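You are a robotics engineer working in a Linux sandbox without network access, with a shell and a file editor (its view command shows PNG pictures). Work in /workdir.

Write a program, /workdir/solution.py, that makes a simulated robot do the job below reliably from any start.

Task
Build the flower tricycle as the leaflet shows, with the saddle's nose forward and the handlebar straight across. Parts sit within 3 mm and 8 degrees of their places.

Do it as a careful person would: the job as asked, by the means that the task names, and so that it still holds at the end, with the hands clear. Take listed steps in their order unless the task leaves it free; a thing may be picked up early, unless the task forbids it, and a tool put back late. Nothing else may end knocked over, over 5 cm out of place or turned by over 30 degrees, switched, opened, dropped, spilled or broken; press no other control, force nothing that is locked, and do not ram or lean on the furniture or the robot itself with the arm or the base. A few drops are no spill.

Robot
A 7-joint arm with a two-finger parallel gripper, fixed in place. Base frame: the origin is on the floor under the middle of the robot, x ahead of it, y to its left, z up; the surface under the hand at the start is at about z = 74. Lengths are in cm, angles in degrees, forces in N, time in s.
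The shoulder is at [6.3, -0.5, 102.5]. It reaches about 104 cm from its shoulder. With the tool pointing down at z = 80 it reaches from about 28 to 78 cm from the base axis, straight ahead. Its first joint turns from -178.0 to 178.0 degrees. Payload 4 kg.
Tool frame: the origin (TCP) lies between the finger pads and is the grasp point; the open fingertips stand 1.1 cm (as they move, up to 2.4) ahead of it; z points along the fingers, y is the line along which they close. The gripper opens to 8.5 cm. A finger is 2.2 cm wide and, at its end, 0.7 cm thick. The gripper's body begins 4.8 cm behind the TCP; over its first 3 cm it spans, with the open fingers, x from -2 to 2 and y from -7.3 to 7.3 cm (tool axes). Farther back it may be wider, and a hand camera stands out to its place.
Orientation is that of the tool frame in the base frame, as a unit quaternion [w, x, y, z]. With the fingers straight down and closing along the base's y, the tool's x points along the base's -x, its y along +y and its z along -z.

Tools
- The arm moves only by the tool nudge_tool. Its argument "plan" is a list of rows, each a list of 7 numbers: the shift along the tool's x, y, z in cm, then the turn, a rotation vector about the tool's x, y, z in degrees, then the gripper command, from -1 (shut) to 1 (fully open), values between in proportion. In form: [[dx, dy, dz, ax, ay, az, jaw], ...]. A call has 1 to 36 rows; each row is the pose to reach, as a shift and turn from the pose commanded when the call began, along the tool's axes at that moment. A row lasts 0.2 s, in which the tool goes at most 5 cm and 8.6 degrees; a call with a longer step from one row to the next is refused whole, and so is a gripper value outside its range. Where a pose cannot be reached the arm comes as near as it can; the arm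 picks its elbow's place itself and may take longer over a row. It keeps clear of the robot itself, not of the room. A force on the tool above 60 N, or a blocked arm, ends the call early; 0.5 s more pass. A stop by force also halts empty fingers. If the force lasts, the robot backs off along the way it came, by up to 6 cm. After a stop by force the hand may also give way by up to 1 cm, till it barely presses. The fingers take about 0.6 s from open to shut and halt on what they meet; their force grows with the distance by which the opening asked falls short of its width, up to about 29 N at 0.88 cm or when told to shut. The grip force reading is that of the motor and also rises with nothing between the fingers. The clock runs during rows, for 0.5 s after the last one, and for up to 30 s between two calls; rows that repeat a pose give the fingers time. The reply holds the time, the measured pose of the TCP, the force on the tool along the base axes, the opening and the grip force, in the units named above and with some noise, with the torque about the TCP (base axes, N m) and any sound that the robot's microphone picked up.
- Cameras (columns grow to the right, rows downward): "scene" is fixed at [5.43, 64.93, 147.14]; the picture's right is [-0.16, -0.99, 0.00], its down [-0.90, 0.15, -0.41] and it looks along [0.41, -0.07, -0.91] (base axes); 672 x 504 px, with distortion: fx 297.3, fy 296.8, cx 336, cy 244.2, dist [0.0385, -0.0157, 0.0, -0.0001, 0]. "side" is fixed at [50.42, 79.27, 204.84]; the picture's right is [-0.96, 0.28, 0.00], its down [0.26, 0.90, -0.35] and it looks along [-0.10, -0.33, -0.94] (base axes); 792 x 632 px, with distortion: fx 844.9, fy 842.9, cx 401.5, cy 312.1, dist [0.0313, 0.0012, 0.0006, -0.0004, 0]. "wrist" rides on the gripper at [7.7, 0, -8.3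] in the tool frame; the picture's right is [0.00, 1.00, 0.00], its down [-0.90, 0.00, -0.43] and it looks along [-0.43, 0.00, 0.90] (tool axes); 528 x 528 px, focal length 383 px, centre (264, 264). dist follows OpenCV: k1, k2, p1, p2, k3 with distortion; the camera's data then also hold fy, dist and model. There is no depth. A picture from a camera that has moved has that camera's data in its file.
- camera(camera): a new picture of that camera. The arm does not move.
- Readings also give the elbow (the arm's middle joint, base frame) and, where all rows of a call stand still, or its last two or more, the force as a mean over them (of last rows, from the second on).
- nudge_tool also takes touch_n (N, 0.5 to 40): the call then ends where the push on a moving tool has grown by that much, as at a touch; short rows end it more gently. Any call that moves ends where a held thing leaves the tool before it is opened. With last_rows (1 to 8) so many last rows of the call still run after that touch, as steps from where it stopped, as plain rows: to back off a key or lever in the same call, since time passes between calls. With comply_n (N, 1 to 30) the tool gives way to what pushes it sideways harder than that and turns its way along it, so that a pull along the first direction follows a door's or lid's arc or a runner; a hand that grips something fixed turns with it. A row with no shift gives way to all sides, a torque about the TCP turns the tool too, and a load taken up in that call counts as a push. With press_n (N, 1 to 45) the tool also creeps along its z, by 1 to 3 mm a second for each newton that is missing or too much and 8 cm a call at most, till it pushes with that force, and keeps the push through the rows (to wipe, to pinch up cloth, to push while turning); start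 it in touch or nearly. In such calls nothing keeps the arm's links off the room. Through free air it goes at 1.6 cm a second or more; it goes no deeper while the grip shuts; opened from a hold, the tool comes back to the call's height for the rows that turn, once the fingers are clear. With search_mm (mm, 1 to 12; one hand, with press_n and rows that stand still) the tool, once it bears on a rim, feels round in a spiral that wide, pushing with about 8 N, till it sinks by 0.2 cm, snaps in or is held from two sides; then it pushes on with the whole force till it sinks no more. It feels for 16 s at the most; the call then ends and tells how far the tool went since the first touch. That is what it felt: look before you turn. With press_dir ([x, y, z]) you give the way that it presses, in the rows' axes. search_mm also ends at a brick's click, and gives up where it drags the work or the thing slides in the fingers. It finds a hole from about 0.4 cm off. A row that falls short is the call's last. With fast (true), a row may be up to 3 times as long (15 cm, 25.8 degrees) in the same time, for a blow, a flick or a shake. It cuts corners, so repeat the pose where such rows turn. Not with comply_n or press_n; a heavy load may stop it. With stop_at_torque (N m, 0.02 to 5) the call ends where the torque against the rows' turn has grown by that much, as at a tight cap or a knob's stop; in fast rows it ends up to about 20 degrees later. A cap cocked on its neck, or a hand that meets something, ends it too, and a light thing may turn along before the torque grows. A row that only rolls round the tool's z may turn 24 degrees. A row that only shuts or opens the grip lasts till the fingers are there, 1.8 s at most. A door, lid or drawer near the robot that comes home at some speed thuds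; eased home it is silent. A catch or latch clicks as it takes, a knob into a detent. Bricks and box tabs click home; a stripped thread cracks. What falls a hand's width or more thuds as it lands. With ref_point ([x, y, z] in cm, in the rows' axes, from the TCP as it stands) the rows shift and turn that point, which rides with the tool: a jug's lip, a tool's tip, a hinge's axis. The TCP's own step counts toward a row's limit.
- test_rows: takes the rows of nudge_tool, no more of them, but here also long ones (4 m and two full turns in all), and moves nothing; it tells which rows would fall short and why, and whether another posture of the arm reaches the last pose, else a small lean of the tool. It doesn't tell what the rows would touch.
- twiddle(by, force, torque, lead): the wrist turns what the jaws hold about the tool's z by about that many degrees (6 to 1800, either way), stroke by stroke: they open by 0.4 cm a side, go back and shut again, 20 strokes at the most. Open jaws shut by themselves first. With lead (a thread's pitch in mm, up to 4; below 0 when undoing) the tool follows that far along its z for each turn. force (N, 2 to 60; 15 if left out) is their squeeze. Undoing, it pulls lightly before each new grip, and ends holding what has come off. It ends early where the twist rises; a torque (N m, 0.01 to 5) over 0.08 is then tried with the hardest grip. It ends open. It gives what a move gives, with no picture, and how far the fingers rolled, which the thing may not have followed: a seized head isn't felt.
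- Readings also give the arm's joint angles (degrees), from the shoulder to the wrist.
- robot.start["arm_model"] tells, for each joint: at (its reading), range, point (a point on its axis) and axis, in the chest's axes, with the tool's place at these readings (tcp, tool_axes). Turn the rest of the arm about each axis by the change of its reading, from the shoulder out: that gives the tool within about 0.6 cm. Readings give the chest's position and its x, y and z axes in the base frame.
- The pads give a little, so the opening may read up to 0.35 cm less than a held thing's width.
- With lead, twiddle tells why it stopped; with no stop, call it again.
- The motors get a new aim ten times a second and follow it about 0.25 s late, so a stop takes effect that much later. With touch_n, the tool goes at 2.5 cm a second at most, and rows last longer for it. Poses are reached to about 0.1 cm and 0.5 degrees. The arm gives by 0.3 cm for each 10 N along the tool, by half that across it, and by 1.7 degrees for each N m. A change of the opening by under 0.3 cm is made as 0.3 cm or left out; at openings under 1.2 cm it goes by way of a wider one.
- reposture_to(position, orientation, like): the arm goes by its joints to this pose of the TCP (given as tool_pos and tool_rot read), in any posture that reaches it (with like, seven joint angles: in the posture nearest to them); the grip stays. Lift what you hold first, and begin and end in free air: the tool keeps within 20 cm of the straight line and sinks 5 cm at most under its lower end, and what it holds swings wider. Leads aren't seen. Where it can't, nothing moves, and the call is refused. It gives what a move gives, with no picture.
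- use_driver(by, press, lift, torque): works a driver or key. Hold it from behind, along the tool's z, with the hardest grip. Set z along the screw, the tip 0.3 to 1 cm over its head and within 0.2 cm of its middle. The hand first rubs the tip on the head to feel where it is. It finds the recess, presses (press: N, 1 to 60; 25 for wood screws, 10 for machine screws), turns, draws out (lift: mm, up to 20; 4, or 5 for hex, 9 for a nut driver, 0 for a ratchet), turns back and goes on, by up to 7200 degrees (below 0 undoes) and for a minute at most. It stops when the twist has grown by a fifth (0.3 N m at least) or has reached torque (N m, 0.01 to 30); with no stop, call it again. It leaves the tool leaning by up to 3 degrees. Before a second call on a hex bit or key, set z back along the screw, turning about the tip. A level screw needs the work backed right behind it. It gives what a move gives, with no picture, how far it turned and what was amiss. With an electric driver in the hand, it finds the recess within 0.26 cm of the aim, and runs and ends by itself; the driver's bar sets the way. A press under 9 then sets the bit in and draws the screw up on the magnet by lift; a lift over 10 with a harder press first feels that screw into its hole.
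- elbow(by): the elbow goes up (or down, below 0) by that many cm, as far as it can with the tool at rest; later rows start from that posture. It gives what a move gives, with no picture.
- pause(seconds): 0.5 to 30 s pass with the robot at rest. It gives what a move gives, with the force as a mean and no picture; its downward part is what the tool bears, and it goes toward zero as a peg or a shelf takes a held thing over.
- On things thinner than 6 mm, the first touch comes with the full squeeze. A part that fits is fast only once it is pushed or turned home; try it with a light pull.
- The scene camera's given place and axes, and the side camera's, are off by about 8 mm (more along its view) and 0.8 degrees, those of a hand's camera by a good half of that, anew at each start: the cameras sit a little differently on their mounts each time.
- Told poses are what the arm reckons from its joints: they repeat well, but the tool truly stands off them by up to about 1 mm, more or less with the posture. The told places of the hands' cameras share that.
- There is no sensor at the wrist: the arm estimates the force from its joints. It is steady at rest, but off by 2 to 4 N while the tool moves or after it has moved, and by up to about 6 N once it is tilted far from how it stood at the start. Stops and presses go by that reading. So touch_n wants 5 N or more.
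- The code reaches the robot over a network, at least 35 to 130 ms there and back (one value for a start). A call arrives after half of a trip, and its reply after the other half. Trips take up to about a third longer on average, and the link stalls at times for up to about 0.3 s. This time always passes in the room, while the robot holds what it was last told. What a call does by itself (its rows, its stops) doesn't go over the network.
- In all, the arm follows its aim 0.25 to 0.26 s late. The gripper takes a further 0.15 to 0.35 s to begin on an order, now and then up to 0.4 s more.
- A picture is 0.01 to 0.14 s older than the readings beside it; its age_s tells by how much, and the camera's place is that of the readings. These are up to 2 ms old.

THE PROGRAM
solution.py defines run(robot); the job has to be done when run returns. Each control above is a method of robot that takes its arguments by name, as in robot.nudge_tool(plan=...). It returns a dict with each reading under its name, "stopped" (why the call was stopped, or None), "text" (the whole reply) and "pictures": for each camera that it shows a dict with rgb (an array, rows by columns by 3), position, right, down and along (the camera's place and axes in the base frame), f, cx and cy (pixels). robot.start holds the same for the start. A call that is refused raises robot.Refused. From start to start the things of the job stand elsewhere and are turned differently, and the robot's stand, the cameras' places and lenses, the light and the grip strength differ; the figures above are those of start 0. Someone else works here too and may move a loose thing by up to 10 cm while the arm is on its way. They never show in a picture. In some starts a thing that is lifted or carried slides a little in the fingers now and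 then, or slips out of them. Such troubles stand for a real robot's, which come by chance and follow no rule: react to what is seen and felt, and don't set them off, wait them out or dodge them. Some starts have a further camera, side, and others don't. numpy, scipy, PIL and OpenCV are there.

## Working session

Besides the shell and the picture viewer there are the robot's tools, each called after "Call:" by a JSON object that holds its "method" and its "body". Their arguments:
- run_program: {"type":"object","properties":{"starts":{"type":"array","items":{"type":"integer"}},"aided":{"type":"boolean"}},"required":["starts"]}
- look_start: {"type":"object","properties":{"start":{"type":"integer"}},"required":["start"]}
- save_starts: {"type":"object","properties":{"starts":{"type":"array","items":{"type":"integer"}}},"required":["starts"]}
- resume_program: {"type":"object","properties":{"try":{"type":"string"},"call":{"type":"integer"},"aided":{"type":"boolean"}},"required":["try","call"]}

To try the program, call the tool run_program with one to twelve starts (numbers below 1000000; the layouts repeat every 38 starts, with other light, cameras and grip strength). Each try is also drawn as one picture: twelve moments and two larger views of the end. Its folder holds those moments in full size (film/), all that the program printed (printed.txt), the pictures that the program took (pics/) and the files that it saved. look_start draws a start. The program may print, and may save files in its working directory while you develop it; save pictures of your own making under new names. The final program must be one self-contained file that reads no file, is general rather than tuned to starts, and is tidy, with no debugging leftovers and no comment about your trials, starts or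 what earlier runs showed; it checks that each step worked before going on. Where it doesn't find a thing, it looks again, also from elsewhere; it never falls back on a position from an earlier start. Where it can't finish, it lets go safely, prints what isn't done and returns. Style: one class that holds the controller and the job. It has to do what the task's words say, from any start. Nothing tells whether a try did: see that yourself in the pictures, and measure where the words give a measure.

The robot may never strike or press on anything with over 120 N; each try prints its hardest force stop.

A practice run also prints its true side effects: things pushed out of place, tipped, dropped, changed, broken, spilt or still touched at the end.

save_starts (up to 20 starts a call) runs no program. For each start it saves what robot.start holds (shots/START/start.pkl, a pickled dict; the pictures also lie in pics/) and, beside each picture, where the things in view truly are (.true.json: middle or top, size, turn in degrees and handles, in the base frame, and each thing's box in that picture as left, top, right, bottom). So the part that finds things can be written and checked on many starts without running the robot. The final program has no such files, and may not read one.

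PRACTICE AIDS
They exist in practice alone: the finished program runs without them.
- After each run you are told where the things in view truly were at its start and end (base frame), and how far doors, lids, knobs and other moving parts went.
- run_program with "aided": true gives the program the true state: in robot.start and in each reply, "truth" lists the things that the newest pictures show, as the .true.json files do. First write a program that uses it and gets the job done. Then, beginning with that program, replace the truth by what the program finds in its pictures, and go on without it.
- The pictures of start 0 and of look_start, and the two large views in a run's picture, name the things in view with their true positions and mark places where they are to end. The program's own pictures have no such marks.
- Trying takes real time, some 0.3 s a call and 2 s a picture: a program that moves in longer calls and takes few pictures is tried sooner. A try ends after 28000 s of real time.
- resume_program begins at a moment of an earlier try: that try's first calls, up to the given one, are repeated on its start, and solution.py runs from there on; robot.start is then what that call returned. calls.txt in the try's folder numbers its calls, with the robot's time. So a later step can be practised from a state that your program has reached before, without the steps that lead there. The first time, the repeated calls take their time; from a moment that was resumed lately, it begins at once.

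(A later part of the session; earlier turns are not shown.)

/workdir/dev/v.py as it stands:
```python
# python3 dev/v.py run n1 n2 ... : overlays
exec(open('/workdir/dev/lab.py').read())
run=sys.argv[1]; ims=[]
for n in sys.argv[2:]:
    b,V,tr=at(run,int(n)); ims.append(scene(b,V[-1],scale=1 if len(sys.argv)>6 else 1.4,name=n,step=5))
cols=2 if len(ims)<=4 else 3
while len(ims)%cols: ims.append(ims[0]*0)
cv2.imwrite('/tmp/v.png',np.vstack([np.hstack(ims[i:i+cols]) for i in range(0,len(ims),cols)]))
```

Call:
{"method": "run_program", "body": {"starts": [3,6,8,9,10,12], "aided": true}}

```text
start 3: the program ran to its end; ended at 796 s after 407 calls; force stops 0; side effects: none; picture: runs/022_start3/film.png
truly, at the start (base frame, cm): tricycle frame middle [43.4, 47.9, 80.5], turned 56.0 degrees; coiled paper wheel middle [14.0, 58.0, 79.1], turned -80.0 degrees; coiled paper wheel middle [20.4, 59.1, 79.1], turned -80.0 degrees; coiled paper wheel middle [26.8, 60.5, 79.1], turned -80.0 degrees; red linchpin middle [45.5, 23.9, 74.8], turned 154.0 degrees; orange paper rose middle [51.8, 15.6, 76.2], turned 162.0 degrees; red linchpin middle [61.6, 24.8, 74.8], turned 90.0 degrees; orange paper rose middle [65.7, 44.2, 76.2], turned -140.0 degrees; black saddle middle [68.6, 17.2, 75.2], turned -29.0 degrees; gold handlebar middle [78.7, 26.0, 77.5], turned -45.0 degrees; blue-headed axle middle [56.7, 36.8, 76.1], turned -74.0 degrees; woven flower holder middle [67.2, 3.9, 75.7], turned -93.0 degrees; wheel stand middle [20.4, 59.2, 75.0], turned -80.0 degrees
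truly, at the end (base frame, cm): tricycle frame middle [43.4, 47.9, 80.5], turned 56.0 degrees; coiled paper wheel middle [48.3, 55.1, 79.9], turned -124.0 degrees; coiled paper wheel middle [43.0, 37.5, 80.1], turned -124.0 degrees; coiled paper wheel middle [33.9, 43.7, 80.1], turned -124.0 degrees; red linchpin middle [32.2, 44.9, 80.9], turned -155.0 degrees; orange paper rose middle [36.9, 41.7, 85.5], turned -23.0 degrees; red linchpin middle [44.8, 36.4, 80.9], turned -139.0 degrees; orange paper rose middle [40.0, 39.4, 85.5], turned -96.0 degrees; black saddle middle [42.3, 46.3, 84.7], turned 56.0 degrees; gold handlebar middle [45.0, 50.2, 88.1], turned 56.0 degrees; blue-headed axle middle [49.1, 54.5, 79.9], turned 56.0 degrees; woven flower holder middle [38.4, 40.6, 83.6], turned 56.0 degrees; axle rest middle [56.2, 36.6, 75.1], turned -74.0 degrees; wheel stand middle [20.4, 59.2, 75.0], turned -80.0 degrees; pin block middle [71.1, 27.9, 75.2], turned -45.0 degrees; leaflet middle [75.6, 64.0, 87.3], turned -53.0 degrees
122 right linchpin: the fingers did not close on the pin
269 left rose: the rose is not where it was
407 The tricycle is built.

start 6: the program ran to its end; ended at 1288 s after 538 calls; force stops 0; side effects: none; picture: runs/022_start6/film.png
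truly, at the start (base frame, cm): tricycle frame middle [42.2, 33.6, 80.5], turned -131.0 degrees; coiled paper wheel middle [14.7, 36.7, 79.1], turned -33.0 degrees; coiled paper wheel middle [18.3, 42.1, 79.1], turned -33.0 degrees; coiled paper wheel middle [21.5, 47.7, 79.1], turned -33.0 degrees; red linchpin middle [37.4, 8.0, 74.8], turned -171.0 degrees; orange paper rose middle [58.3, 4.2, 76.2], turned -17.0 degrees; red linchpin middle [34.2, 15.1, 74.8], turned 83.0 degrees; orange paper rose middle [61.0, 31.7, 76.2], turned -20.0 degrees; black saddle middle [59.0, 26.6, 75.2], turned -47.0 degrees; gold handlebar middle [74.9, 12.6, 77.5], turned -37.0 degrees; blue-headed axle middle [46.0, 12.4, 76.1], turned -9.0 degrees; woven flower holder middle [48.8, -2.7, 75.7], turned 33.0 degrees; wheel stand middle [18.1, 42.2, 75.0], turned -33.0 degrees
truly, at the end (base frame, cm): tricycle frame middle [42.4, 33.4, 80.5], turned -130.0 degrees; coiled paper wheel middle [36.9, 26.7, 79.9], turned 50.0 degrees; coiled paper wheel middle [43.8, 43.7, 80.1], turned 50.0 degrees; coiled paper wheel middle [52.2, 36.7, 80.1], turned -130.0 degrees; red linchpin middle [42.2, 45.1, 80.9], turned 53.0 degrees; orange paper rose middle [49.5, 39.0, 85.5], turned -56.0 degrees; red linchpin middle [53.9, 35.4, 80.9], turned 68.0 degrees; orange paper rose middle [46.4, 41.4, 85.5], turned 7.0 degrees; black saddle middle [43.5, 34.9, 84.7], turned -130.0 degrees; gold handlebar middle [40.6, 31.3, 88.1], turned 50.0 degrees; blue-headed axle middle [36.0, 27.4, 79.9], turned -130.0 degrees; woven flower holder middle [48.0, 40.2, 83.6], turned 51.0 degrees; leaflet middle [60.1, 58.1, 87.3], turned -40.0 degrees; pin block middle [67.1, 13.5, 75.2], turned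 -37.0 degrees; wheel stand middle [18.1, 42.2, 75.0], turned -33.0 degrees
33 left rear wheel: the wheel left the fingers
55 left rear wheel: the wheel left the fingers
184 right linchpin: the arm found no way to a pose
184 right linchpin: the arm found no way to a pose
184 right linchpin: the arm found no way to a pose
184 right linchpin: the arm found no way to a pose
258 front axle: the axle left the fingers
293 front axle: the frame is not where it was
515 left rose: the rose did not go in
532 Not done: flower holder

start 8: the program ran to its end; ended at 758 s after 369 calls; force stops 0; side effects: none; picture: runs/022_start8/film.png
truly, at the start (base frame, cm): tricycle frame middle [34.1, 33.5, 80.5], turned -46.0 degrees; coiled paper wheel middle [16.9, 55.7, 79.1], turned -56.0 degrees; coiled paper wheel middle [22.3, 59.3, 79.1], turned -56.0 degrees; coiled paper wheel middle [27.5, 63.2, 79.1], turned -56.0 degrees; red linchpin middle [54.5, 39.1, 74.8], turned 163.0 degrees; orange paper rose middle [73.3, -0.5, 76.2], turned -146.0 degrees; red linchpin middle [40.2, 2.3, 74.8], turned -166.0 degrees; orange paper rose middle [51.2, 24.6, 76.2], turned 46.0 degrees; black saddle middle [34.3, 9.6, 75.2], turned -114.0 degrees; gold handlebar middle [69.8, 14.3, 77.5], turned -45.0 degrees; blue-headed axle middle [45.3, 14.9, 76.1], turned -27.0 degrees; woven flower holder middle [54.5, -2.9, 75.7], turned -7.0 degrees; axle rest middle [45.1, 14.4, 75.1], turned -27.0 degrees; pin block middle [62.2, 16.3, 75.2], turned -45.0 degrees
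truly, at the end (base frame, cm): tricycle frame middle [34.1, 33.5, 80.5], turned -46.0 degrees; coiled paper wheel middle [24.1, 36.0, 80.1], turned 134.0 degrees; coiled paper wheel middle [31.9, 43.6, 80.1], turned -46.0 degrees; coiled paper wheel middle [40.2, 27.3, 79.9], turned 134.0 degrees; red linchpin middle [22.6, 34.4, 80.9], turned -170.0 degrees; orange paper rose middle [26.6, 38.4, 85.5], turned -171.0 degrees; red linchpin middle [33.5, 45.1, 80.9], turned -140.0 degrees; orange paper rose middle [29.3, 41.2, 85.5], turned 73.0 degrees; black saddle middle [32.8, 34.9, 84.7], turned -46.0 degrees; gold handlebar middle [36.1, 31.5, 88.1], turned -46.0 degrees; blue-headed axle middle [39.4, 26.5, 79.9], turned -46.0 degrees; woven flower holder middle [27.9, 39.8, 83.6], turned -45.0 degrees; axle rest middle [45.1, 14.4, 75.1], turned -27.0 degrees; leaflet middle [59.9, 53.8, 87.3], turned -47.0 degrees; wheel stand middle [22.2, 59.5, 75.0], turned -56.0 degrees; pin block middle [62.2, 16.3, 75.2], turned -45.0 degrees
369 The tricycle is built.

start 9: the program ran to its end; ended at 940 s after 397 calls; force stops 0; side effects: none; picture: runs/022_start9/film.png
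truly, at the start (base frame, cm): tricycle frame middle [29.1, 39.8, 80.5], turned -56.0 degrees; coiled paper wheel middle [6.5, 49.7, 79.1], turned -34.0 degrees; coiled paper wheel middle [10.1, 55.1, 79.1], turned -34.0 degrees; coiled paper wheel middle [13.4, 60.7, 79.1], turned -34.0 degrees; red linchpin middle [46.9, 29.7, 74.8], turned 16.0 degrees; orange paper rose middle [48.4, 36.1, 76.2], turned 4.0 degrees; red linchpin middle [32.5, 14.6, 74.8], turned -40.0 degrees; orange paper rose middle [69.6, 30.6, 76.2], turned 140.0 degrees; black saddle middle [54.3, 7.6, 75.2], turned -161.0 degrees; gold handlebar middle [64.6, 18.9, 77.5], turned -45.0 degrees; blue-headed axle middle [40.1, 13.9, 76.1], turned -43.0 degrees; woven flower holder middle [50.6, 2.8, 75.7], turned 102.0 degrees; wheel stand middle [10.0, 55.2, 75.0], turned -34.0 degrees
truly, at the end (base frame, cm): tricycle frame middle [29.3, 39.9, 80.5], turned -55.0 degrees; coiled paper wheel middle [34.3, 32.8, 79.9], turned 125.0 degrees; coiled paper wheel middle [19.8, 44.0, 80.1], turned -55.0 degrees; coiled paper wheel middle [28.7, 50.2, 80.1], turned -55.0 degrees; red linchpin middle [18.0, 42.9, 80.9], turned -101.0 degrees; orange paper rose middle [22.6, 46.0, 85.5], turned 95.0 degrees; red linchpin middle [30.4, 51.5, 80.9], turned -87.0 degrees; orange paper rose middle [25.8, 48.3, 85.5], turned 63.0 degrees; black saddle middle [28.1, 41.4, 84.7], turned -55.0 degrees; gold handlebar middle [30.9, 37.6, 88.1], turned -55.0 degrees; blue-headed axle middle [33.3, 32.1, 79.9], turned -55.0 degrees; woven flower holder middle [24.3, 47.2, 83.6], turned 125.0 degrees; leaflet middle [44.1, 62.5, 87.3], turned -49.0 degrees; wheel stand middle [10.0, 55.2, 75.0], turned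 -34.0 degrees; axle rest middle [39.7, 13.5, 75.1], turned -44.0 degrees; pin block middle [56.9, 20.9, 75.2], turned -45.0 degrees
306 right rose: the rose lies otherwise than planned for
397 The tricycle is built.

start 10: the program ran to its end; ended at 873 s after 421 calls; force stops 0; side effects: none; picture: runs/022_start10/film.png
truly, at the start (base frame, cm): tricycle frame middle [33.1, 37.9, 80.5], turned 12.0 degrees; coiled paper wheel middle [15.4, 51.5, 79.1], turned -40.0 degrees; coiled paper wheel middle [19.6, 56.5, 79.1], turned -40.0 degrees; coiled paper wheel middle [23.5, 61.7, 79.1], turned -40.0 degrees; red linchpin middle [43.0, 14.4, 74.7], turned -6.0 degrees; orange paper rose middle [66.1, -5.6, 76.2], turned 162.0 degrees; red linchpin middle [70.8, 22.1, 74.8], turned -78.0 degrees; orange paper rose middle [40.3, 6.5, 76.2], turned -40.0 degrees; black saddle middle [55.0, 5.4, 75.2], turned -54.0 degrees; gold handlebar middle [68.7, 15.0, 77.5], turned -42.0 degrees; blue-headed axle middle [40.6, 17.3, 76.1], turned -42.0 degrees; woven flower holder middle [55.8, 1.2, 75.7], turned -77.0 degrees; axle rest middle [40.3, 16.9, 75.1], turned -42.0 degrees; pin block middle [61.0, 16.6, 75.2], turned -42.0 degrees
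truly, at the end (base frame, cm): tricycle frame middle [33.1, 38.0, 80.5], turned 13.0 degrees; coiled paper wheel middle [23.3, 41.4, 80.1], turned 13.0 degrees; coiled paper wheel middle [25.7, 30.7, 80.1], turned -167.0 degrees; coiled paper wheel middle [41.5, 40.0, 79.9], turned -167.0 degrees; red linchpin middle [26.3, 28.7, 80.9], turned 148.0 degrees; orange paper rose middle [24.9, 34.1, 85.5], turned -138.0 degrees; red linchpin middle [22.7, 43.5, 80.9], turned -153.0 degrees; orange paper rose middle [24.0, 37.9, 85.5], turned 75.0 degrees; black saddle middle [31.2, 37.6, 84.7], turned 13.0 degrees; gold handlebar middle [35.8, 38.7, 88.1], turned 13.0 degrees; blue-headed axle middle [41.8, 38.8, 79.9], turned 13.0 degrees; woven flower holder middle [24.5, 36.0, 83.6], turned -168.0 degrees; axle rest middle [40.2, 17.0, 75.1], turned -44.0 degrees; wheel stand middle [19.5, 56.6, 75.0], turned -40.0 degrees; leaflet middle [62.8, 53.7, 87.3], turned -47.0 degrees; pin block middle [61.0, 16.6, 75.2], turned -42.0 degrees
143 right linchpin: the pin left the fingers
158 right linchpin: the pin lies otherwise than planned for
176 right linchpin: the pin left the fingers
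195 right linchpin: the hand has no room at the seat
421 The tricycle is built.

start 12: the program ran to its end; ended at 834 s after 394 calls; force stops 0; side effects: none; picture: runs/022_start12/film.png
truly, at the start (base frame, cm): tricycle frame middle [46.3, 1.4, 80.5], turned 1.0 degrees; coiled paper wheel middle [28.4, 20.6, 79.1], turned -76.0 degrees; coiled paper wheel middle [34.7, 22.1, 79.1], turned -76.0 degrees; coiled paper wheel middle [41.0, 23.9, 79.1], turned -76.0 degrees; red linchpin middle [37.6, -36.0, 74.8], turned 64.0 degrees; orange paper rose middle [67.1, -31.8, 76.2], turned 131.0 degrees; red linchpin middle [47.7, -17.4, 74.8], turned -92.0 degrees; orange paper rose middle [40.5, -46.8, 76.2], turned -69.0 degrees; black saddle middle [55.4, -8.9, 75.2], turned 103.0 degrees; gold handlebar middle [54.0, -42.3, 77.5], turned -90.0 degrees; blue-headed axle middle [35.3, -21.0, 76.1], turned -68.0 degrees; woven flower holder middle [32.1, -47.7, 75.7], turned 114.0 degrees; wheel stand middle [34.7, 22.2, 75.0], turned -76.0 degrees; leaflet middle [77.4, 5.3, 87.3], turned -100.0 degrees
truly, at the end (base frame, cm): tricycle frame middle [46.3, 1.5, 80.5], turned 1.0 degrees; coiled paper wheel middle [55.0, 1.6, 79.9], turned 1.0 degrees; coiled paper wheel middle [37.4, 6.8, 80.1], turned 1.0 degrees; coiled paper wheel middle [37.6, -4.1, 80.1], turned 1.0 degrees; red linchpin middle [37.7, -6.2, 80.9], turned -165.0 degrees; orange paper rose middle [37.5, -0.6, 85.5], turned -155.0 degrees; red linchpin middle [37.3, 8.9, 80.9], turned -165.0 degrees; orange paper rose middle [37.4, 3.2, 85.5], turned -178.0 degrees; black saddle middle [44.4, 1.4, 84.7], turned 1.0 degrees; gold handlebar middle [49.1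, 1.5, 88.1], turned -179.0 degrees; blue-headed axle middle [55.0, 0.5, 79.9], turned 1.0 degrees; woven flower holder middle [37.5, 1.3, 83.6], turned -178.0 degrees; wheel stand middle [34.7, 22.2, 75.0], turned -76.0 degrees; leaflet middle [77.4, 5.3, 87.3], turned -100.0 degrees; pin block middle [50.0, -35.5, 75.2], turned -90.0 degrees
318 saddle: the saddle lies otherwise than planned for
394 The tricycle is built.
```

```bash
cd /workdir; ls runs/022_start6 runs/022_start6/film | head -40; sh dev/L 022_start6 26 60 170; sh dev/S 022_start6 160 170 | grep -v "touch_n" | head -90
```

```text
runs/022_start6:
calls.txt
film
film.png
log.txt
marks.pk
pics
printed.txt
solution.py
states.pk

runs/022_start6/film:
00_0s.png
01_26s.png
02_104s.png
03_134s.png
04_201s.png
05_296s.png
06_393s.png
07_493s.png
08_628s.png
09_790s.png
10_1068s.png
11_1288s.png
26 locate wheel 1 moved [-0.03,0.08,-0.0,0.0,-0.0,0.32] err [0.07,0.1,0.01] tilt 90/90
27 nud 4 [21.55,47.77,88.72] F[0.6,-0.5,0.7] w 2.51 0.0 
28 locate wheel 2 moved [-0.01,-0.02,0.0,0.23,-0.15,-0.18] err [0.07,0.08,0.02] tilt 90/90
29 nud 11 {'touch_n': 9} [21.56,47.75,83.7] F[-0.6,0.1,0.3] w 2.51 0.0 
31 nud 3 [21.56,47.75,83.71] F[-0.5,0.3,0.4] w 1.4 26.1 
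32 nud 5 [21.56,47.72,86.71] F[0.2,-1.2,-0.8] w 1.4 26.1 
32 LOW 6 6 6 6 6 5 5 4 4 4 6 7 9 10 11 12 14 14 14 14 14 14 13 11 11 10 10 10 8 cpu 0.0
33 nud 36 [22.77,47.16,88.6] F[0.0,-0.9,0.7] w 0.43 0.0 stopped in row 4: the held thing left the tool
33 PRINT left rear wheel: the wheel left the fingers
34 nud 3 [22.8,47.16,88.61] F[0.3,-0.9,0.6] w 8.53 0.0 
35 nud 2 [22.8,47.23,95.54] F[1.3,0.1,-0.3] w 8.53 0.1 
36 rep 0 [18.75,38.81,107.68] F[2.3,0.0,1.1] w 8.53 0.1 [ 69 -4 -5 112 6 46 -14]
38 rep 0 [23.28,47.39,96.02] F[-1.0,0.0,1.0] w 8.53 0.1 [ 71 30 1 82 1 68 -85]
39 nud 3 [23.28,47.37,96.05] F[-1.0,0.1,1.0] w 8.53 0.1 
41 rep 0 [22.26,49.38,96.07] F[0.3,-1.2,0.5] w 8.53 0.1 [70 32 -3 80 2 68 -7]
42 nud 3 [22.27,49.37,96.07] F[0.4,-1.2,0.5] w 8.53 0.0 
44 rep 0 [20.07,48.77,96.05] F[-0.9,-1.8,0.6] w 8.53 0.1 [73 30 0 82 -2 68 73]
45 nud 3 [20.06,48.78,96.05] F[-0.8,-1.8,0.5] w 8.53 0.0 
46 EXAMINED wheel [21.54,47.73,79.11] err [0.04,-0.07,0.01] tilt 90/90 settled True cpu 22
46 PLAN left rear wheel to left rear wheel cost 4.0 w 1.46 0 0 cpu 11
47 rep 0 [19.4,44.4,95.43] F[0.7,-1.1,0.1] w 8.53 0.1 [ 73 26 1 91 -1 64 -105]
48 locate wheel 1 moved [0.05,0.06,0.0,0.37,-0.23,0.12] err [0.09,-0.01,0.01] tilt 90/90
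49 nud 4 [21.52,47.75,88.67] F[0.1,-1.0,1.3] w 2.57 0.1 
50 locate wheel 2 moved [-0.01,-0.01,0.01,0.1,-0.07,-0.14] err [0.08,-0.02,0.02] tilt 90/90
51 nud 11 {'touch_n': 9} [21.55,47.76,83.72] F[-1.9,-0.4,1.2] w 2.57 0.1 
53 nud 3 [21.56,47.77,83.75] F[-1.8,-0.3,1.4] w 1.4 24.0 
54 nud 5 [21.55,47.72,86.76] F[1.2,-1.7,-0.2] w 1.4 24.3 
54 LOW 6 6 6 6 6 5 5 4 4 4 6 7 9 10 11 12 14 14 14 14 14 14 13 11 11 10 10 10 8 cpu 0.0
55 nud 36 [25.72,45.86,88.63] F[-0.4,-1.2,0.4] w 0.51 0.0 stopped in row 6: the held thing left the tool
55 PRINT left rear wheel: the wheel left the fingers
56 nud 3 [25.74,45.86,88.63] F[-0.5,-1.1,0.5] w 8.53 0.1 
57 nud 2 [25.73,45.87,95.48] F[-1.4,-0.3,0.6] w 8.53 0.0 
58 rep 0 [21.17,37.76,107.65] F[0.2,-0.1,0.8] w 8.53 0.0 [ 69 -5 -3 112 6 46 -14]
60 rep 0 [23.45,44.62,96.08] F[-0.1,0.0,0.0] w 8.53 0.1 [ 70 27 1 87 1 66 -85]
160 MOUNTED left linchpin 1 True [-0.08,0.02,-0.02,3.66] err [-0.01,-0.04,-0.01] tilt 4/6
160 PLAN right linchpin to head tube cost 7.4 w 1.58 -7 83 cpu 1
170 LOW 4 4 4 4 4 4 4 4 4 5 6 8 9 10 11 11 11 11 10 10 10 11 11 11 13 14 16 16 16 16 16 16 15 15 14 14 14 15 16 17 17 17 19 19 cpu 0.0
183 MOUNTED head tube 1 True [0.0,0.0,-0.02,0.39] err [-0.06,0.07,0.09] tilt 0/4
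183 PLAN right linchpin to right linchpin cost 1.0 w 1.58 0 0 cpu 4
184 REFUSED reposture_to it found no way there; nothing moved
184 PRINT right linchpin: the arm found no way to a pose
184 PLAN right linchpin to right linchpin cost 1.1 w 1.58 0 0 cpu 3
184 REFUSED reposture_to it found no way there; nothing moved
184 PRINT right linchpin: the arm found no way to a pose
184 PLAN right linchpin to right linchpin cost 1.1 w 1.58 0 0 cpu 3
184 REFUSED reposture_to it found no way there; nothing moved
184 PRINT right linchpin: the arm found no way to a pose
184 PLAN right linchpin to right linchpin cost 1.2 w 1.58 0 0 cpu 3
184 REFUSED reposture_to it found no way there; nothing moved
184 PRINT right linchpin: the arm found no way to a pose
184 PLAN right linchpin to right linchpin cost 1.1 w 1.58 8 8 cpu 3
188 MOUNTED head tube 1 True [-0.03,0.05,-0.2,2.98] err [0.01,0.06,-0.09] tilt 3/4
190 MOUNTED head tube 2 True [-0.01,0.11,-0.03,3.29] err [0.04,0.01,0.08] tilt 3/4
195 LOW 16 17 17 16 15 13 13 14 14 14 14 14 cpu 0.0
207 MOUNTED right linchpin 1 True [-0.08,0.0,0.07,4.09] err [0.08,0.01,0.15] tilt 4/6
207 PLAN front wheel to front wheel cost 2.6 w 1.46 0 0 cpu 2
217 LOW 6 6 6 6 6 6 6 6 5 5 4 4 4 4 4 5 5 5 6 7 9 10 10 11 11 11 13 14 15 15 cpu 0.0
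229 MOUNTED front wheel 1 True [-0.02,0.01,-0.07,0.57] err [-0.05,-0.02,-0.05] tilt 90/90
229 PLAN front axle to table cost 11.0 w 1.99 8 14 cpu 22
239 LOW None cpu 0.0
239 HIGH
246 PLAN front axle to front axle cost 3.1 w 1.99 8 0 cpu 6
256 LOW None cpu 0.0
256 HIGH
258 rep 0 [27.72,34.68,99.49] F[0.3,-0.5,-0.2] w 0.97 0.1 [59 16 2 97 0 67 82] heard: thud stopped: the held thing left the tool
258 PRINT front axle: the axle left the fingers
270 EXAMINED axle [30.14,32.41,75.35] err [0.05,-0.1,-0.01] tilt 109/108 settled False cpu 4
270 PLAN front axle to front axle cost 3.2 w 1.99 15 -4 cpu 2
278 LOW None cpu 0.0
278 HIGH
293 PRINT front axle: the frame is not where it was
297 PLAN flower holder to flower holder cost 1.4 w 4.1 0 0 cpu 0
305 LOW 4 4 4 4 4 4 4 4 4 4 4 4 4 4 4 4 4 5 5 7 9 10 12 14 14 14 14 14 14 14 14 14 cpu 0.0
318 MOUNTED flower holder 1 True [0.03,-0.0,0.03,0.58] err [0.06,-0.0,0.02] tilt 1/0
318 PLAN left rose to left rose cost 2.6 w 3.45 -23 -22 cpu 5
328 LOW 4 4 4 4 6 6 6 6 6 6 6 6 4 4 4 4 4 6 8 9 11 13 14 15 15 15 17 17 cpu 0.0
341 MOUNTED left rose 1 True [0.01,-0.02,0.03,1.72] err [-0.05,-0.12,0.04] tilt 2/0
341 PLAN right rose to table cost 14.6 w 3.45 -38 58 cpu 34
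352 REFUSED reposture_to it found no way there; nothing moved
353 rep 0 [66.13,33.86,95.4] F[-3.6,2.5,0.8] w 2.89 0.2 [ 44 67 7 18 27 100 80] heard: thud stopped: the held thing left the tool
365 EXAMINED rose [70.18,36.72,75.08] err [0.07,0.08,-0.03] tilt 64/64 settled True cpu 3
365 PLAN right rose to right rose cost 3.1 w 3.45 30 -34 cpu 2
373 LOW 9 9 8 8 7 7 5 4 4 4 6 8 9 11 12 12 14 14 15 15 16 17 17 17 17 17 17 17 cpu 0.0
386 MOUNTED right rose 1 True [0.02,-0.01,-0.03,1.7] err [-0.01,-0.04,-0.05] tilt 2/0
386 PLAN saddle to table cost 12.5 w 1.11 15 15 cpu 25
396 LOW 7 8 10 12 13 15 16 17 17 17 17 17 17 17 17 17 17 17 16 14 13 11 10 8 6 4 4 4 4 4 4 4 4 4 6 6 cpu 0.0
403 PLAN saddle to head tube cost 8.2 w 4.28 -15 75 cpu 1
413 LOW 4 4 4 4 4 4 4 4 4 4 4 4 4 4 6 7 9 10 11 11 11 12 13 13 13 15 16 16 18 18 cpu 0.0
426 MOUNTED head tube 1 True [0.0,0.01,0.0,0.91] err [0.09,-0.01,-0.0] tilt 1/0
426 PLAN saddle to saddle cost 2.1 w 3.05 -8 -7 cpu 1
431 MOUNTED head tube 1 True [0.01,-0.03,0.07,1.28] err [0.05,0.01,0.06] tilt 1/0
433 MOUNTED head tube 2 True [0.03,-0.04,0.1,1.2] err [0.03,0.0,0.1] tilt 1/0
437 LOW 17 17 17 17 17 17 17 17 17 17 17 17 16 16 16 16 16 16 16 16 16 16 15 14 14 14 14 14 14 14 14 16 16 cpu 0.0
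449 MOUNTED saddle 1 True [-0.0,-0.02,0.05,0.56] err [0.08,0.04,0.06] tilt 1/0
449 PLAN handlebar to handlebar cost 1.2 w 1.18 -8 -8 cpu 0
459 LOW 6 6 6 6 6 6 6 6 6 6 6 6 6 6 6 6 4 4 4 4 6 8 9 11 12 13 15 17 18 18 cpu 0.0
472 MOUNTED handlebar 1 True [0.01,0.02,0.09,1.28] err [0.02,-0.08,0.06] tilt 1/0
476 MOUNTED left rear wheel 2 True [0.02,0.01,-0.03,0.28] err [-0.03,-0.06,0.04] tilt 90/90
476 MOUNTED right rear wheel 2 True [-0.0,-0.05,-0.02,0.65] err [-0.06,-0.01,0.01] tilt 90/90
476 MOUNTED left linchpin 2 True [-0.09,-0.01,0.16,4.08] err [-0.02,-0.01,0.23] tilt 4/6
476 MOUNTED right linchpin 2 True [-0.09,0.01,0.24,3.75] err [0.01,0.01,0.25] tilt 4/6
476 MOUNTED front wheel 2 True [0.02,0.01,0.09,0.63] err [0.05,-0.02,0.09] tilt 90/90
476 MOUNTED front axle 2 True [0.0,-0.49,0.0,0.15] err [-0.04,0.01,0.13] tilt 90/90
476 MOUNTED flower holder 2 True [0.04,0.0,0.54,1.54] err [-0.03,-0.03,0.56] tilt 1/0
476 MOUNTED left rose 2 True [0.01,-0.01,0.48,0.71] err [-0.05,-0.08,0.5] tilt 1/0
476 MOUNTED right rose 2 True [0.02,0.03,0.18,2.3] err [-0.02,-0.03,0.19] tilt 2/0
476 MOUNTED saddle 2 True [-0.01,-0.02,-0.07,0.62] err [0.03,-0.02,-0.07] tilt 0/0
476 MOUNTED handlebar 2 True [-0.0,0.02,0.13,0.94] err [-0.05,-0.03,0.1] tilt 1/0
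478 MOUNTED front axle 1 True [0.0,-0.46,-0.01,0.39] err [0.0,0.0,0.16] tilt 90/90
481 MOUNTED front axle 1 True [0.01,-0.52,-0.01,0.17] err [-0.05,0.03,0.15] tilt 90/90
483 MOUNTED front axle 2 True [0.01,-0.53,0.02,0.41] err [-0.06,0.04,0.16] tilt 90/90
492 MOUNTED front axle 1 True [-0.02,-0.01,-0.01,0.42] err [0.06,-0.06,0.13] tilt 90/90
495 MOUNTED flower holder 1 True [0.0,0.01,0.39,1.82] err [0.04,-0.01,0.4] tilt 2/0
499 MOUNTED left rear wheel 2 True [0.02,0.01,-0.02,0.22] err [-0.0,-0.07,0.03] tilt 90/90
499 MOUNTED right rear wheel 2 True [-0.01,-0.04,-0.02,0.53] err [-0.04,-0.03,-0.01] tilt 90/90
499 MOUNTED left linchpin 2 True [-0.08,-0.02,0.25,3.83] err [-0.01,-0.02,0.3] tilt 4/6
499 MOUNTED right linchpin 2 True [-0.09,0.02,0.28,3.75] err [0.02,-0.02,0.28] tilt 4/6
499 MOUNTED front wheel 2 True [0.01,0.02,-0.04,0.78] err [-0.1,-0.06,-0.04] tilt 91/90
499 MOUNTED front axle 2 True [-0.01,-0.08,-0.01,0.14] err [0.01,-0.08,0.12] tilt 90/90
499 MOUNTED flower holder 2 True [0.05,-0.01,0.63,1.61] err [-0.02,-0.05,0.63] tilt 1/0
499 MOUNTED left rose 2 True [0.01,-0.01,0.53,0.74] err [-0.04,-0.09,0.54] tilt 1/0
499 MOUNTED right rose 2 True [0.03,0.04,0.26,2.54] err [-0.01,-0.05,0.26] tilt 2/0
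499 MOUNTED saddle 2 True [-0.0,-0.01,-0.18,0.52] err [0.05,-0.05,-0.19] tilt 0/0
499 MOUNTED handlebar 2 True [-0.0,0.01,0.12,1.01] err [-0.03,-0.06,0.08] tilt 1/0
```

```bash
cd /workdir; export OMP_NUM_THREADS=1 OPENBLAS_NUM_THREADS=1; sh dev/L 022_start6 279 297 170; sh dev/L 022_start6 500 540 150 | grep -v "MOUNTED \(left rear\|right\|front\|sad\|hand\|left lin\)"; rm -f /tmp/v.png; python3 dev/v.py 022_start6 289 291 293 475 476 495
```

```text
279 nud 5 [28.64,33.98,95.92] F[0.2,-0.8,0.7] w 1.92 24.8 
280 rep 0 [27.76,34.69,99.64] F[0.9,-1.9,0.7] w 1.92 25.5 [ 67 19 0 94 13 71 -113]
281 locate frame 1 moved [-0.05,-0.06,-0.01,0.02,0.09,-0.04] err [-0.03,0.01,0.02] tilt 0/0
281 grip axle [0.02,0.0,0.01,-0.05,-0.23,0.23] err [0.08,-0.01,-0.02] tilt 107/106
282 nud 9 [27.68,34.67,85.15] F[-0.1,-1.8,-0.5] w 1.92 24.6 
283 locate frame 2 moved [0.02,0.0,-0.01,-0.01,-0.28,0.08] err [-0.01,0.01,0.01] tilt 0/0
283 grip axle [-0.0,0.0,0.01,-0.25,-0.33,-0.03] err [0.04,-0.02,-0.04] tilt 89/89
284 nud 3 [29.18,33.27,82.09] F[0.5,-0.7,-1.0] w 1.92 25.1 
285 locate frame 3 moved [0.03,-0.02,-0.0,0.18,0.15,-0.04] err [0.02,-0.0,0.01] tilt 0/0
285 grip axle [-0.0,-0.0,0.01,-0.1,0.0,0.03] err [0.1,-0.05,-0.06] tilt 90/90
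286 nud 2 [29.17,33.31,82.11] F[0.8,-1.4,-0.8] w 1.92 25.0 
287 nud 9 {'touch_n': 8} [30.76,31.97,82.1] F[0.3,-0.2,0.9] w 1.92 25.0 
288 locate frame 1 moved [0.01,0.01,0.02,-0.21,0.04,-0.04] err [0.03,0.01,0.03] tilt 0/0
288 grip axle [-0.01,-0.0,-0.02,0.36,0.69,-0.02] err [0.02,0.0,-0.03] tilt 91/90
289 nud 13 {'touch_n': 8} [33.43,29.63,82.14] F[-1.9,-0.9,-3.3] w 1.92 24.8 
290 locate frame 1 moved [0.01,-0.02,-0.01,0.11,0.01,-0.83] err [-0.05,0.19,0.02] tilt 0/0
290 grip axle [-0.01,-0.0,-0.0,-0.0,0.04,-0.19] err [0.08,-0.01,-0.01] tilt 90/89
291 nud 3 [33.48,29.67,82.15] F[0.1,-0.7,0.2] w 2.92 0.0 
292 nud 6 [33.74,29.41,87.19] F[-0.5,0.4,1.5] w 2.92 0.0 
293 PRINT front axle: the frame is not where it was
294 nud 3 [33.73,29.41,87.16] F[-0.5,0.3,1.6] w 8.53 0.1 
295 nud 3 [33.68,29.36,95.54] F[-0.7,-2.1,0.0] w 8.53 0.1 
296 rep 0 [34.96,27.9,107.62] F[0.0,-0.3,1.8] w 8.53 0.1 [ 45 -5 -2 112 5 46 -11]
297 PLAN flower holder to flower holder cost 1.4 w 4.1 0 0 cpu 0
500 rep 0 [45.04,42.81,101.55] F[1.2,-0.6,-0.5] w 2.83 0.1 [ 58 39 2 59 16 83 -77]
501 locate frame 1 moved [-0.0,-0.01,0.02,-0.02,0.07,-0.0] err [-0.04,-0.04,0.02] tilt 0/0
501 MOUNTED flower holder 1 True [0.0,0.01,0.4,1.87] err [0.03,-0.03,0.41] tilt 2/0
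502 rep 0 [46.62,41.61,105.06] F[-0.5,-0.6,0.8] w 2.83 0.1 [ 55 38 1 53 17 88 -76]
503 locate frame 1 moved [0.01,0.02,-0.0,0.02,-0.07,-0.02] err [-0.04,-0.02,0.02] tilt 0/0
503 MOUNTED left rose 1 True [-0.02,0.0,0.64,1.03] err [-0.0,-0.07,0.67] tilt 1/0
504 rep 0 [48.4,34.87,95.66] F[0.4,-2.4,0.7] w 2.83 0.0 [ 28 43 -1 64 -20 83 -64]
505 nud 3 [48.39,34.87,95.68] F[0.3,-2.5,0.7] w 8.53 0.1 
506 MOUNTED left rose 1 True [0.02,-0.01,0.64,0.65] err [-0.04,-0.09,0.66] tilt 1/0
507 nud 3 [51.06,37.46,94.05] F[-0.4,-2.5,0.7] w 4.51 0.1 
508 MOUNTED left rose 2 True [0.03,-0.0,0.66,1.66] err [-0.04,-0.1,0.69] tilt 2/0
509 nud 11 {'touch_n': 9} [49.54,38.74,89.53] F[0.3,-2.7,0.8] w 4.51 0.1 
511 nud 3 [49.54,38.73,89.54] F[0.3,-2.8,0.8] w 3.35 17.4 
512 locate frame 1 moved [0.09,-0.05,-0.02,0.1,0.34,0.04] err [0.05,-0.07,0.0] tilt 0/0
512 grip rose [-0.0,0.06,0.0,1.16,0.15,-0.44] err [-0.06,-0.04,0.7] tilt 3/1
513 nud 5 {'touch_n': 8} [49.6,38.73,89.51] F[0.0,-2.5,2.5] w 3.35 18.3 stopped in row 2: TOUCH
514 locate frame 1 moved [-0.05,0.01,0.01,0.01,-0.12,-0.0] err [0.01,-0.06,0.01] tilt 0/0
514 grip rose [-0.0,-0.01,-0.0,0.02,-0.1,-0.05] err [-0.07,-0.06,0.73] tilt 2/1
515 nud 4 [49.56,38.7,91.55] F[3.1,-1.9,-0.6] w 3.35 17.7 
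515 PRINT left rose: the rose did not go in
515 PLAN left rose to left rose cost 2.8 w 3.45 -22 -23 cpu 0
515 LOW 17 17 17 17 17 17 cpu 0.0
516 nud 9 [49.75,38.77,96.49] F[1.0,-1.7,-0.8] w 3.35 17.5 
517 locate frame 1 moved [0.01,0.02,0.0,-0.04,-0.09,0.12] err [0.02,-0.04,0.02] tilt 0/0
517 grip rose [0.34,0.01,0.6,0.92,-0.87,-0.44] err [0.04,-0.06,0.02] tilt 1/2
518 nud 2 [49.67,39.0,96.77] F[1.0,-1.8,0.3] w 3.35 17.9 
519 locate frame 2 moved [0.0,-0.0,-0.0,-0.02,-0.01,-0.01] err [0.02,-0.04,0.01] tilt 0/0
519 grip rose [0.0,0.0,-0.0,-0.12,0.08,-0.01] err [0.05,-0.1,-0.02] tilt 0/3
520 nud 4 [49.68,39.03,91.82] F[0.5,-2.7,0.4] w 3.35 17.5 
521 locate frame 3 moved [0.0,-0.0,-0.0,-0.02,-0.02,-0.05] err [0.02,-0.05,0.01] tilt 0/0
521 grip rose [-0.0,0.01,-0.0,-0.22,0.01,-0.02] err [0.05,-0.08,0.05] tilt 0/3
522 nud 2 [49.69,39.03,91.83] F[0.5,-2.7,0.4] w 3.35 17.9 
523 nud 10 {'touch_n': 8} [49.75,39.05,89.5] F[-0.1,-1.5,4.7] w 3.35 17.5 
524 locate frame 1 moved [-0.01,0.01,0.0,0.1,0.16,-0.07] err [0.01,-0.04,0.01] tilt 0/0
524 grip rose [-0.01,-0.01,0.0,0.42,-0.01,0.06] err [0.03,-0.04,0.05] tilt 0/2
525 nud 3 [49.75,39.05,89.52] F[0.2,-0.5,0.1] w 4.35 0.0 
526 nud 6 [51.26,37.92,93.85] F[1.7,-1.3,-0.5] w 4.35 0.0 
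527 locate frame 1 moved [-0.03,0.01,-0.01,-0.06,-0.03,0.01] err [-0.02,-0.03,-0.0] tilt 0/0
527 MOUNTED left rose 1 True [0.01,0.0,0.13,0.73] err [0.01,-0.1,0.12] tilt 1/0
528 nud 1 [51.24,37.91,95.54] F[-0.6,-2.4,1.8] w 4.35 0.1 
529 rep 0 [41.82,39.23,102.07] F[-1.0,0.2,0.5] w 4.35 0.1 [ 58 31 1 71 17 79 -81]
530 locate frame 1 moved [-0.02,0.01,0.01,-0.04,-0.23,0.01] err [-0.04,-0.02,0.01] tilt 0/0
531 rep 0 [46.77,33.25,102.01] F[1.2,-0.6,0.0] w 4.35 0.1 [ 27 29 -2 75 -17 74 73]
532 locate frame 2 moved [0.01,0.01,0.0,-0.03,0.0,-0.02] err [-0.03,-0.01,0.01] tilt 0/0
532 MOUNTED flower holder 2 True [0.04,0.01,0.67,1.29] err [-0.01,-0.03,0.68] tilt 1/0
532 MOUNTED left rose 2 True [0.01,-0.03,0.43,1.54] err [-0.05,-0.05,0.45] tilt 2/0
532 PRINT Not done: flower holder
532 END cpu 424
```

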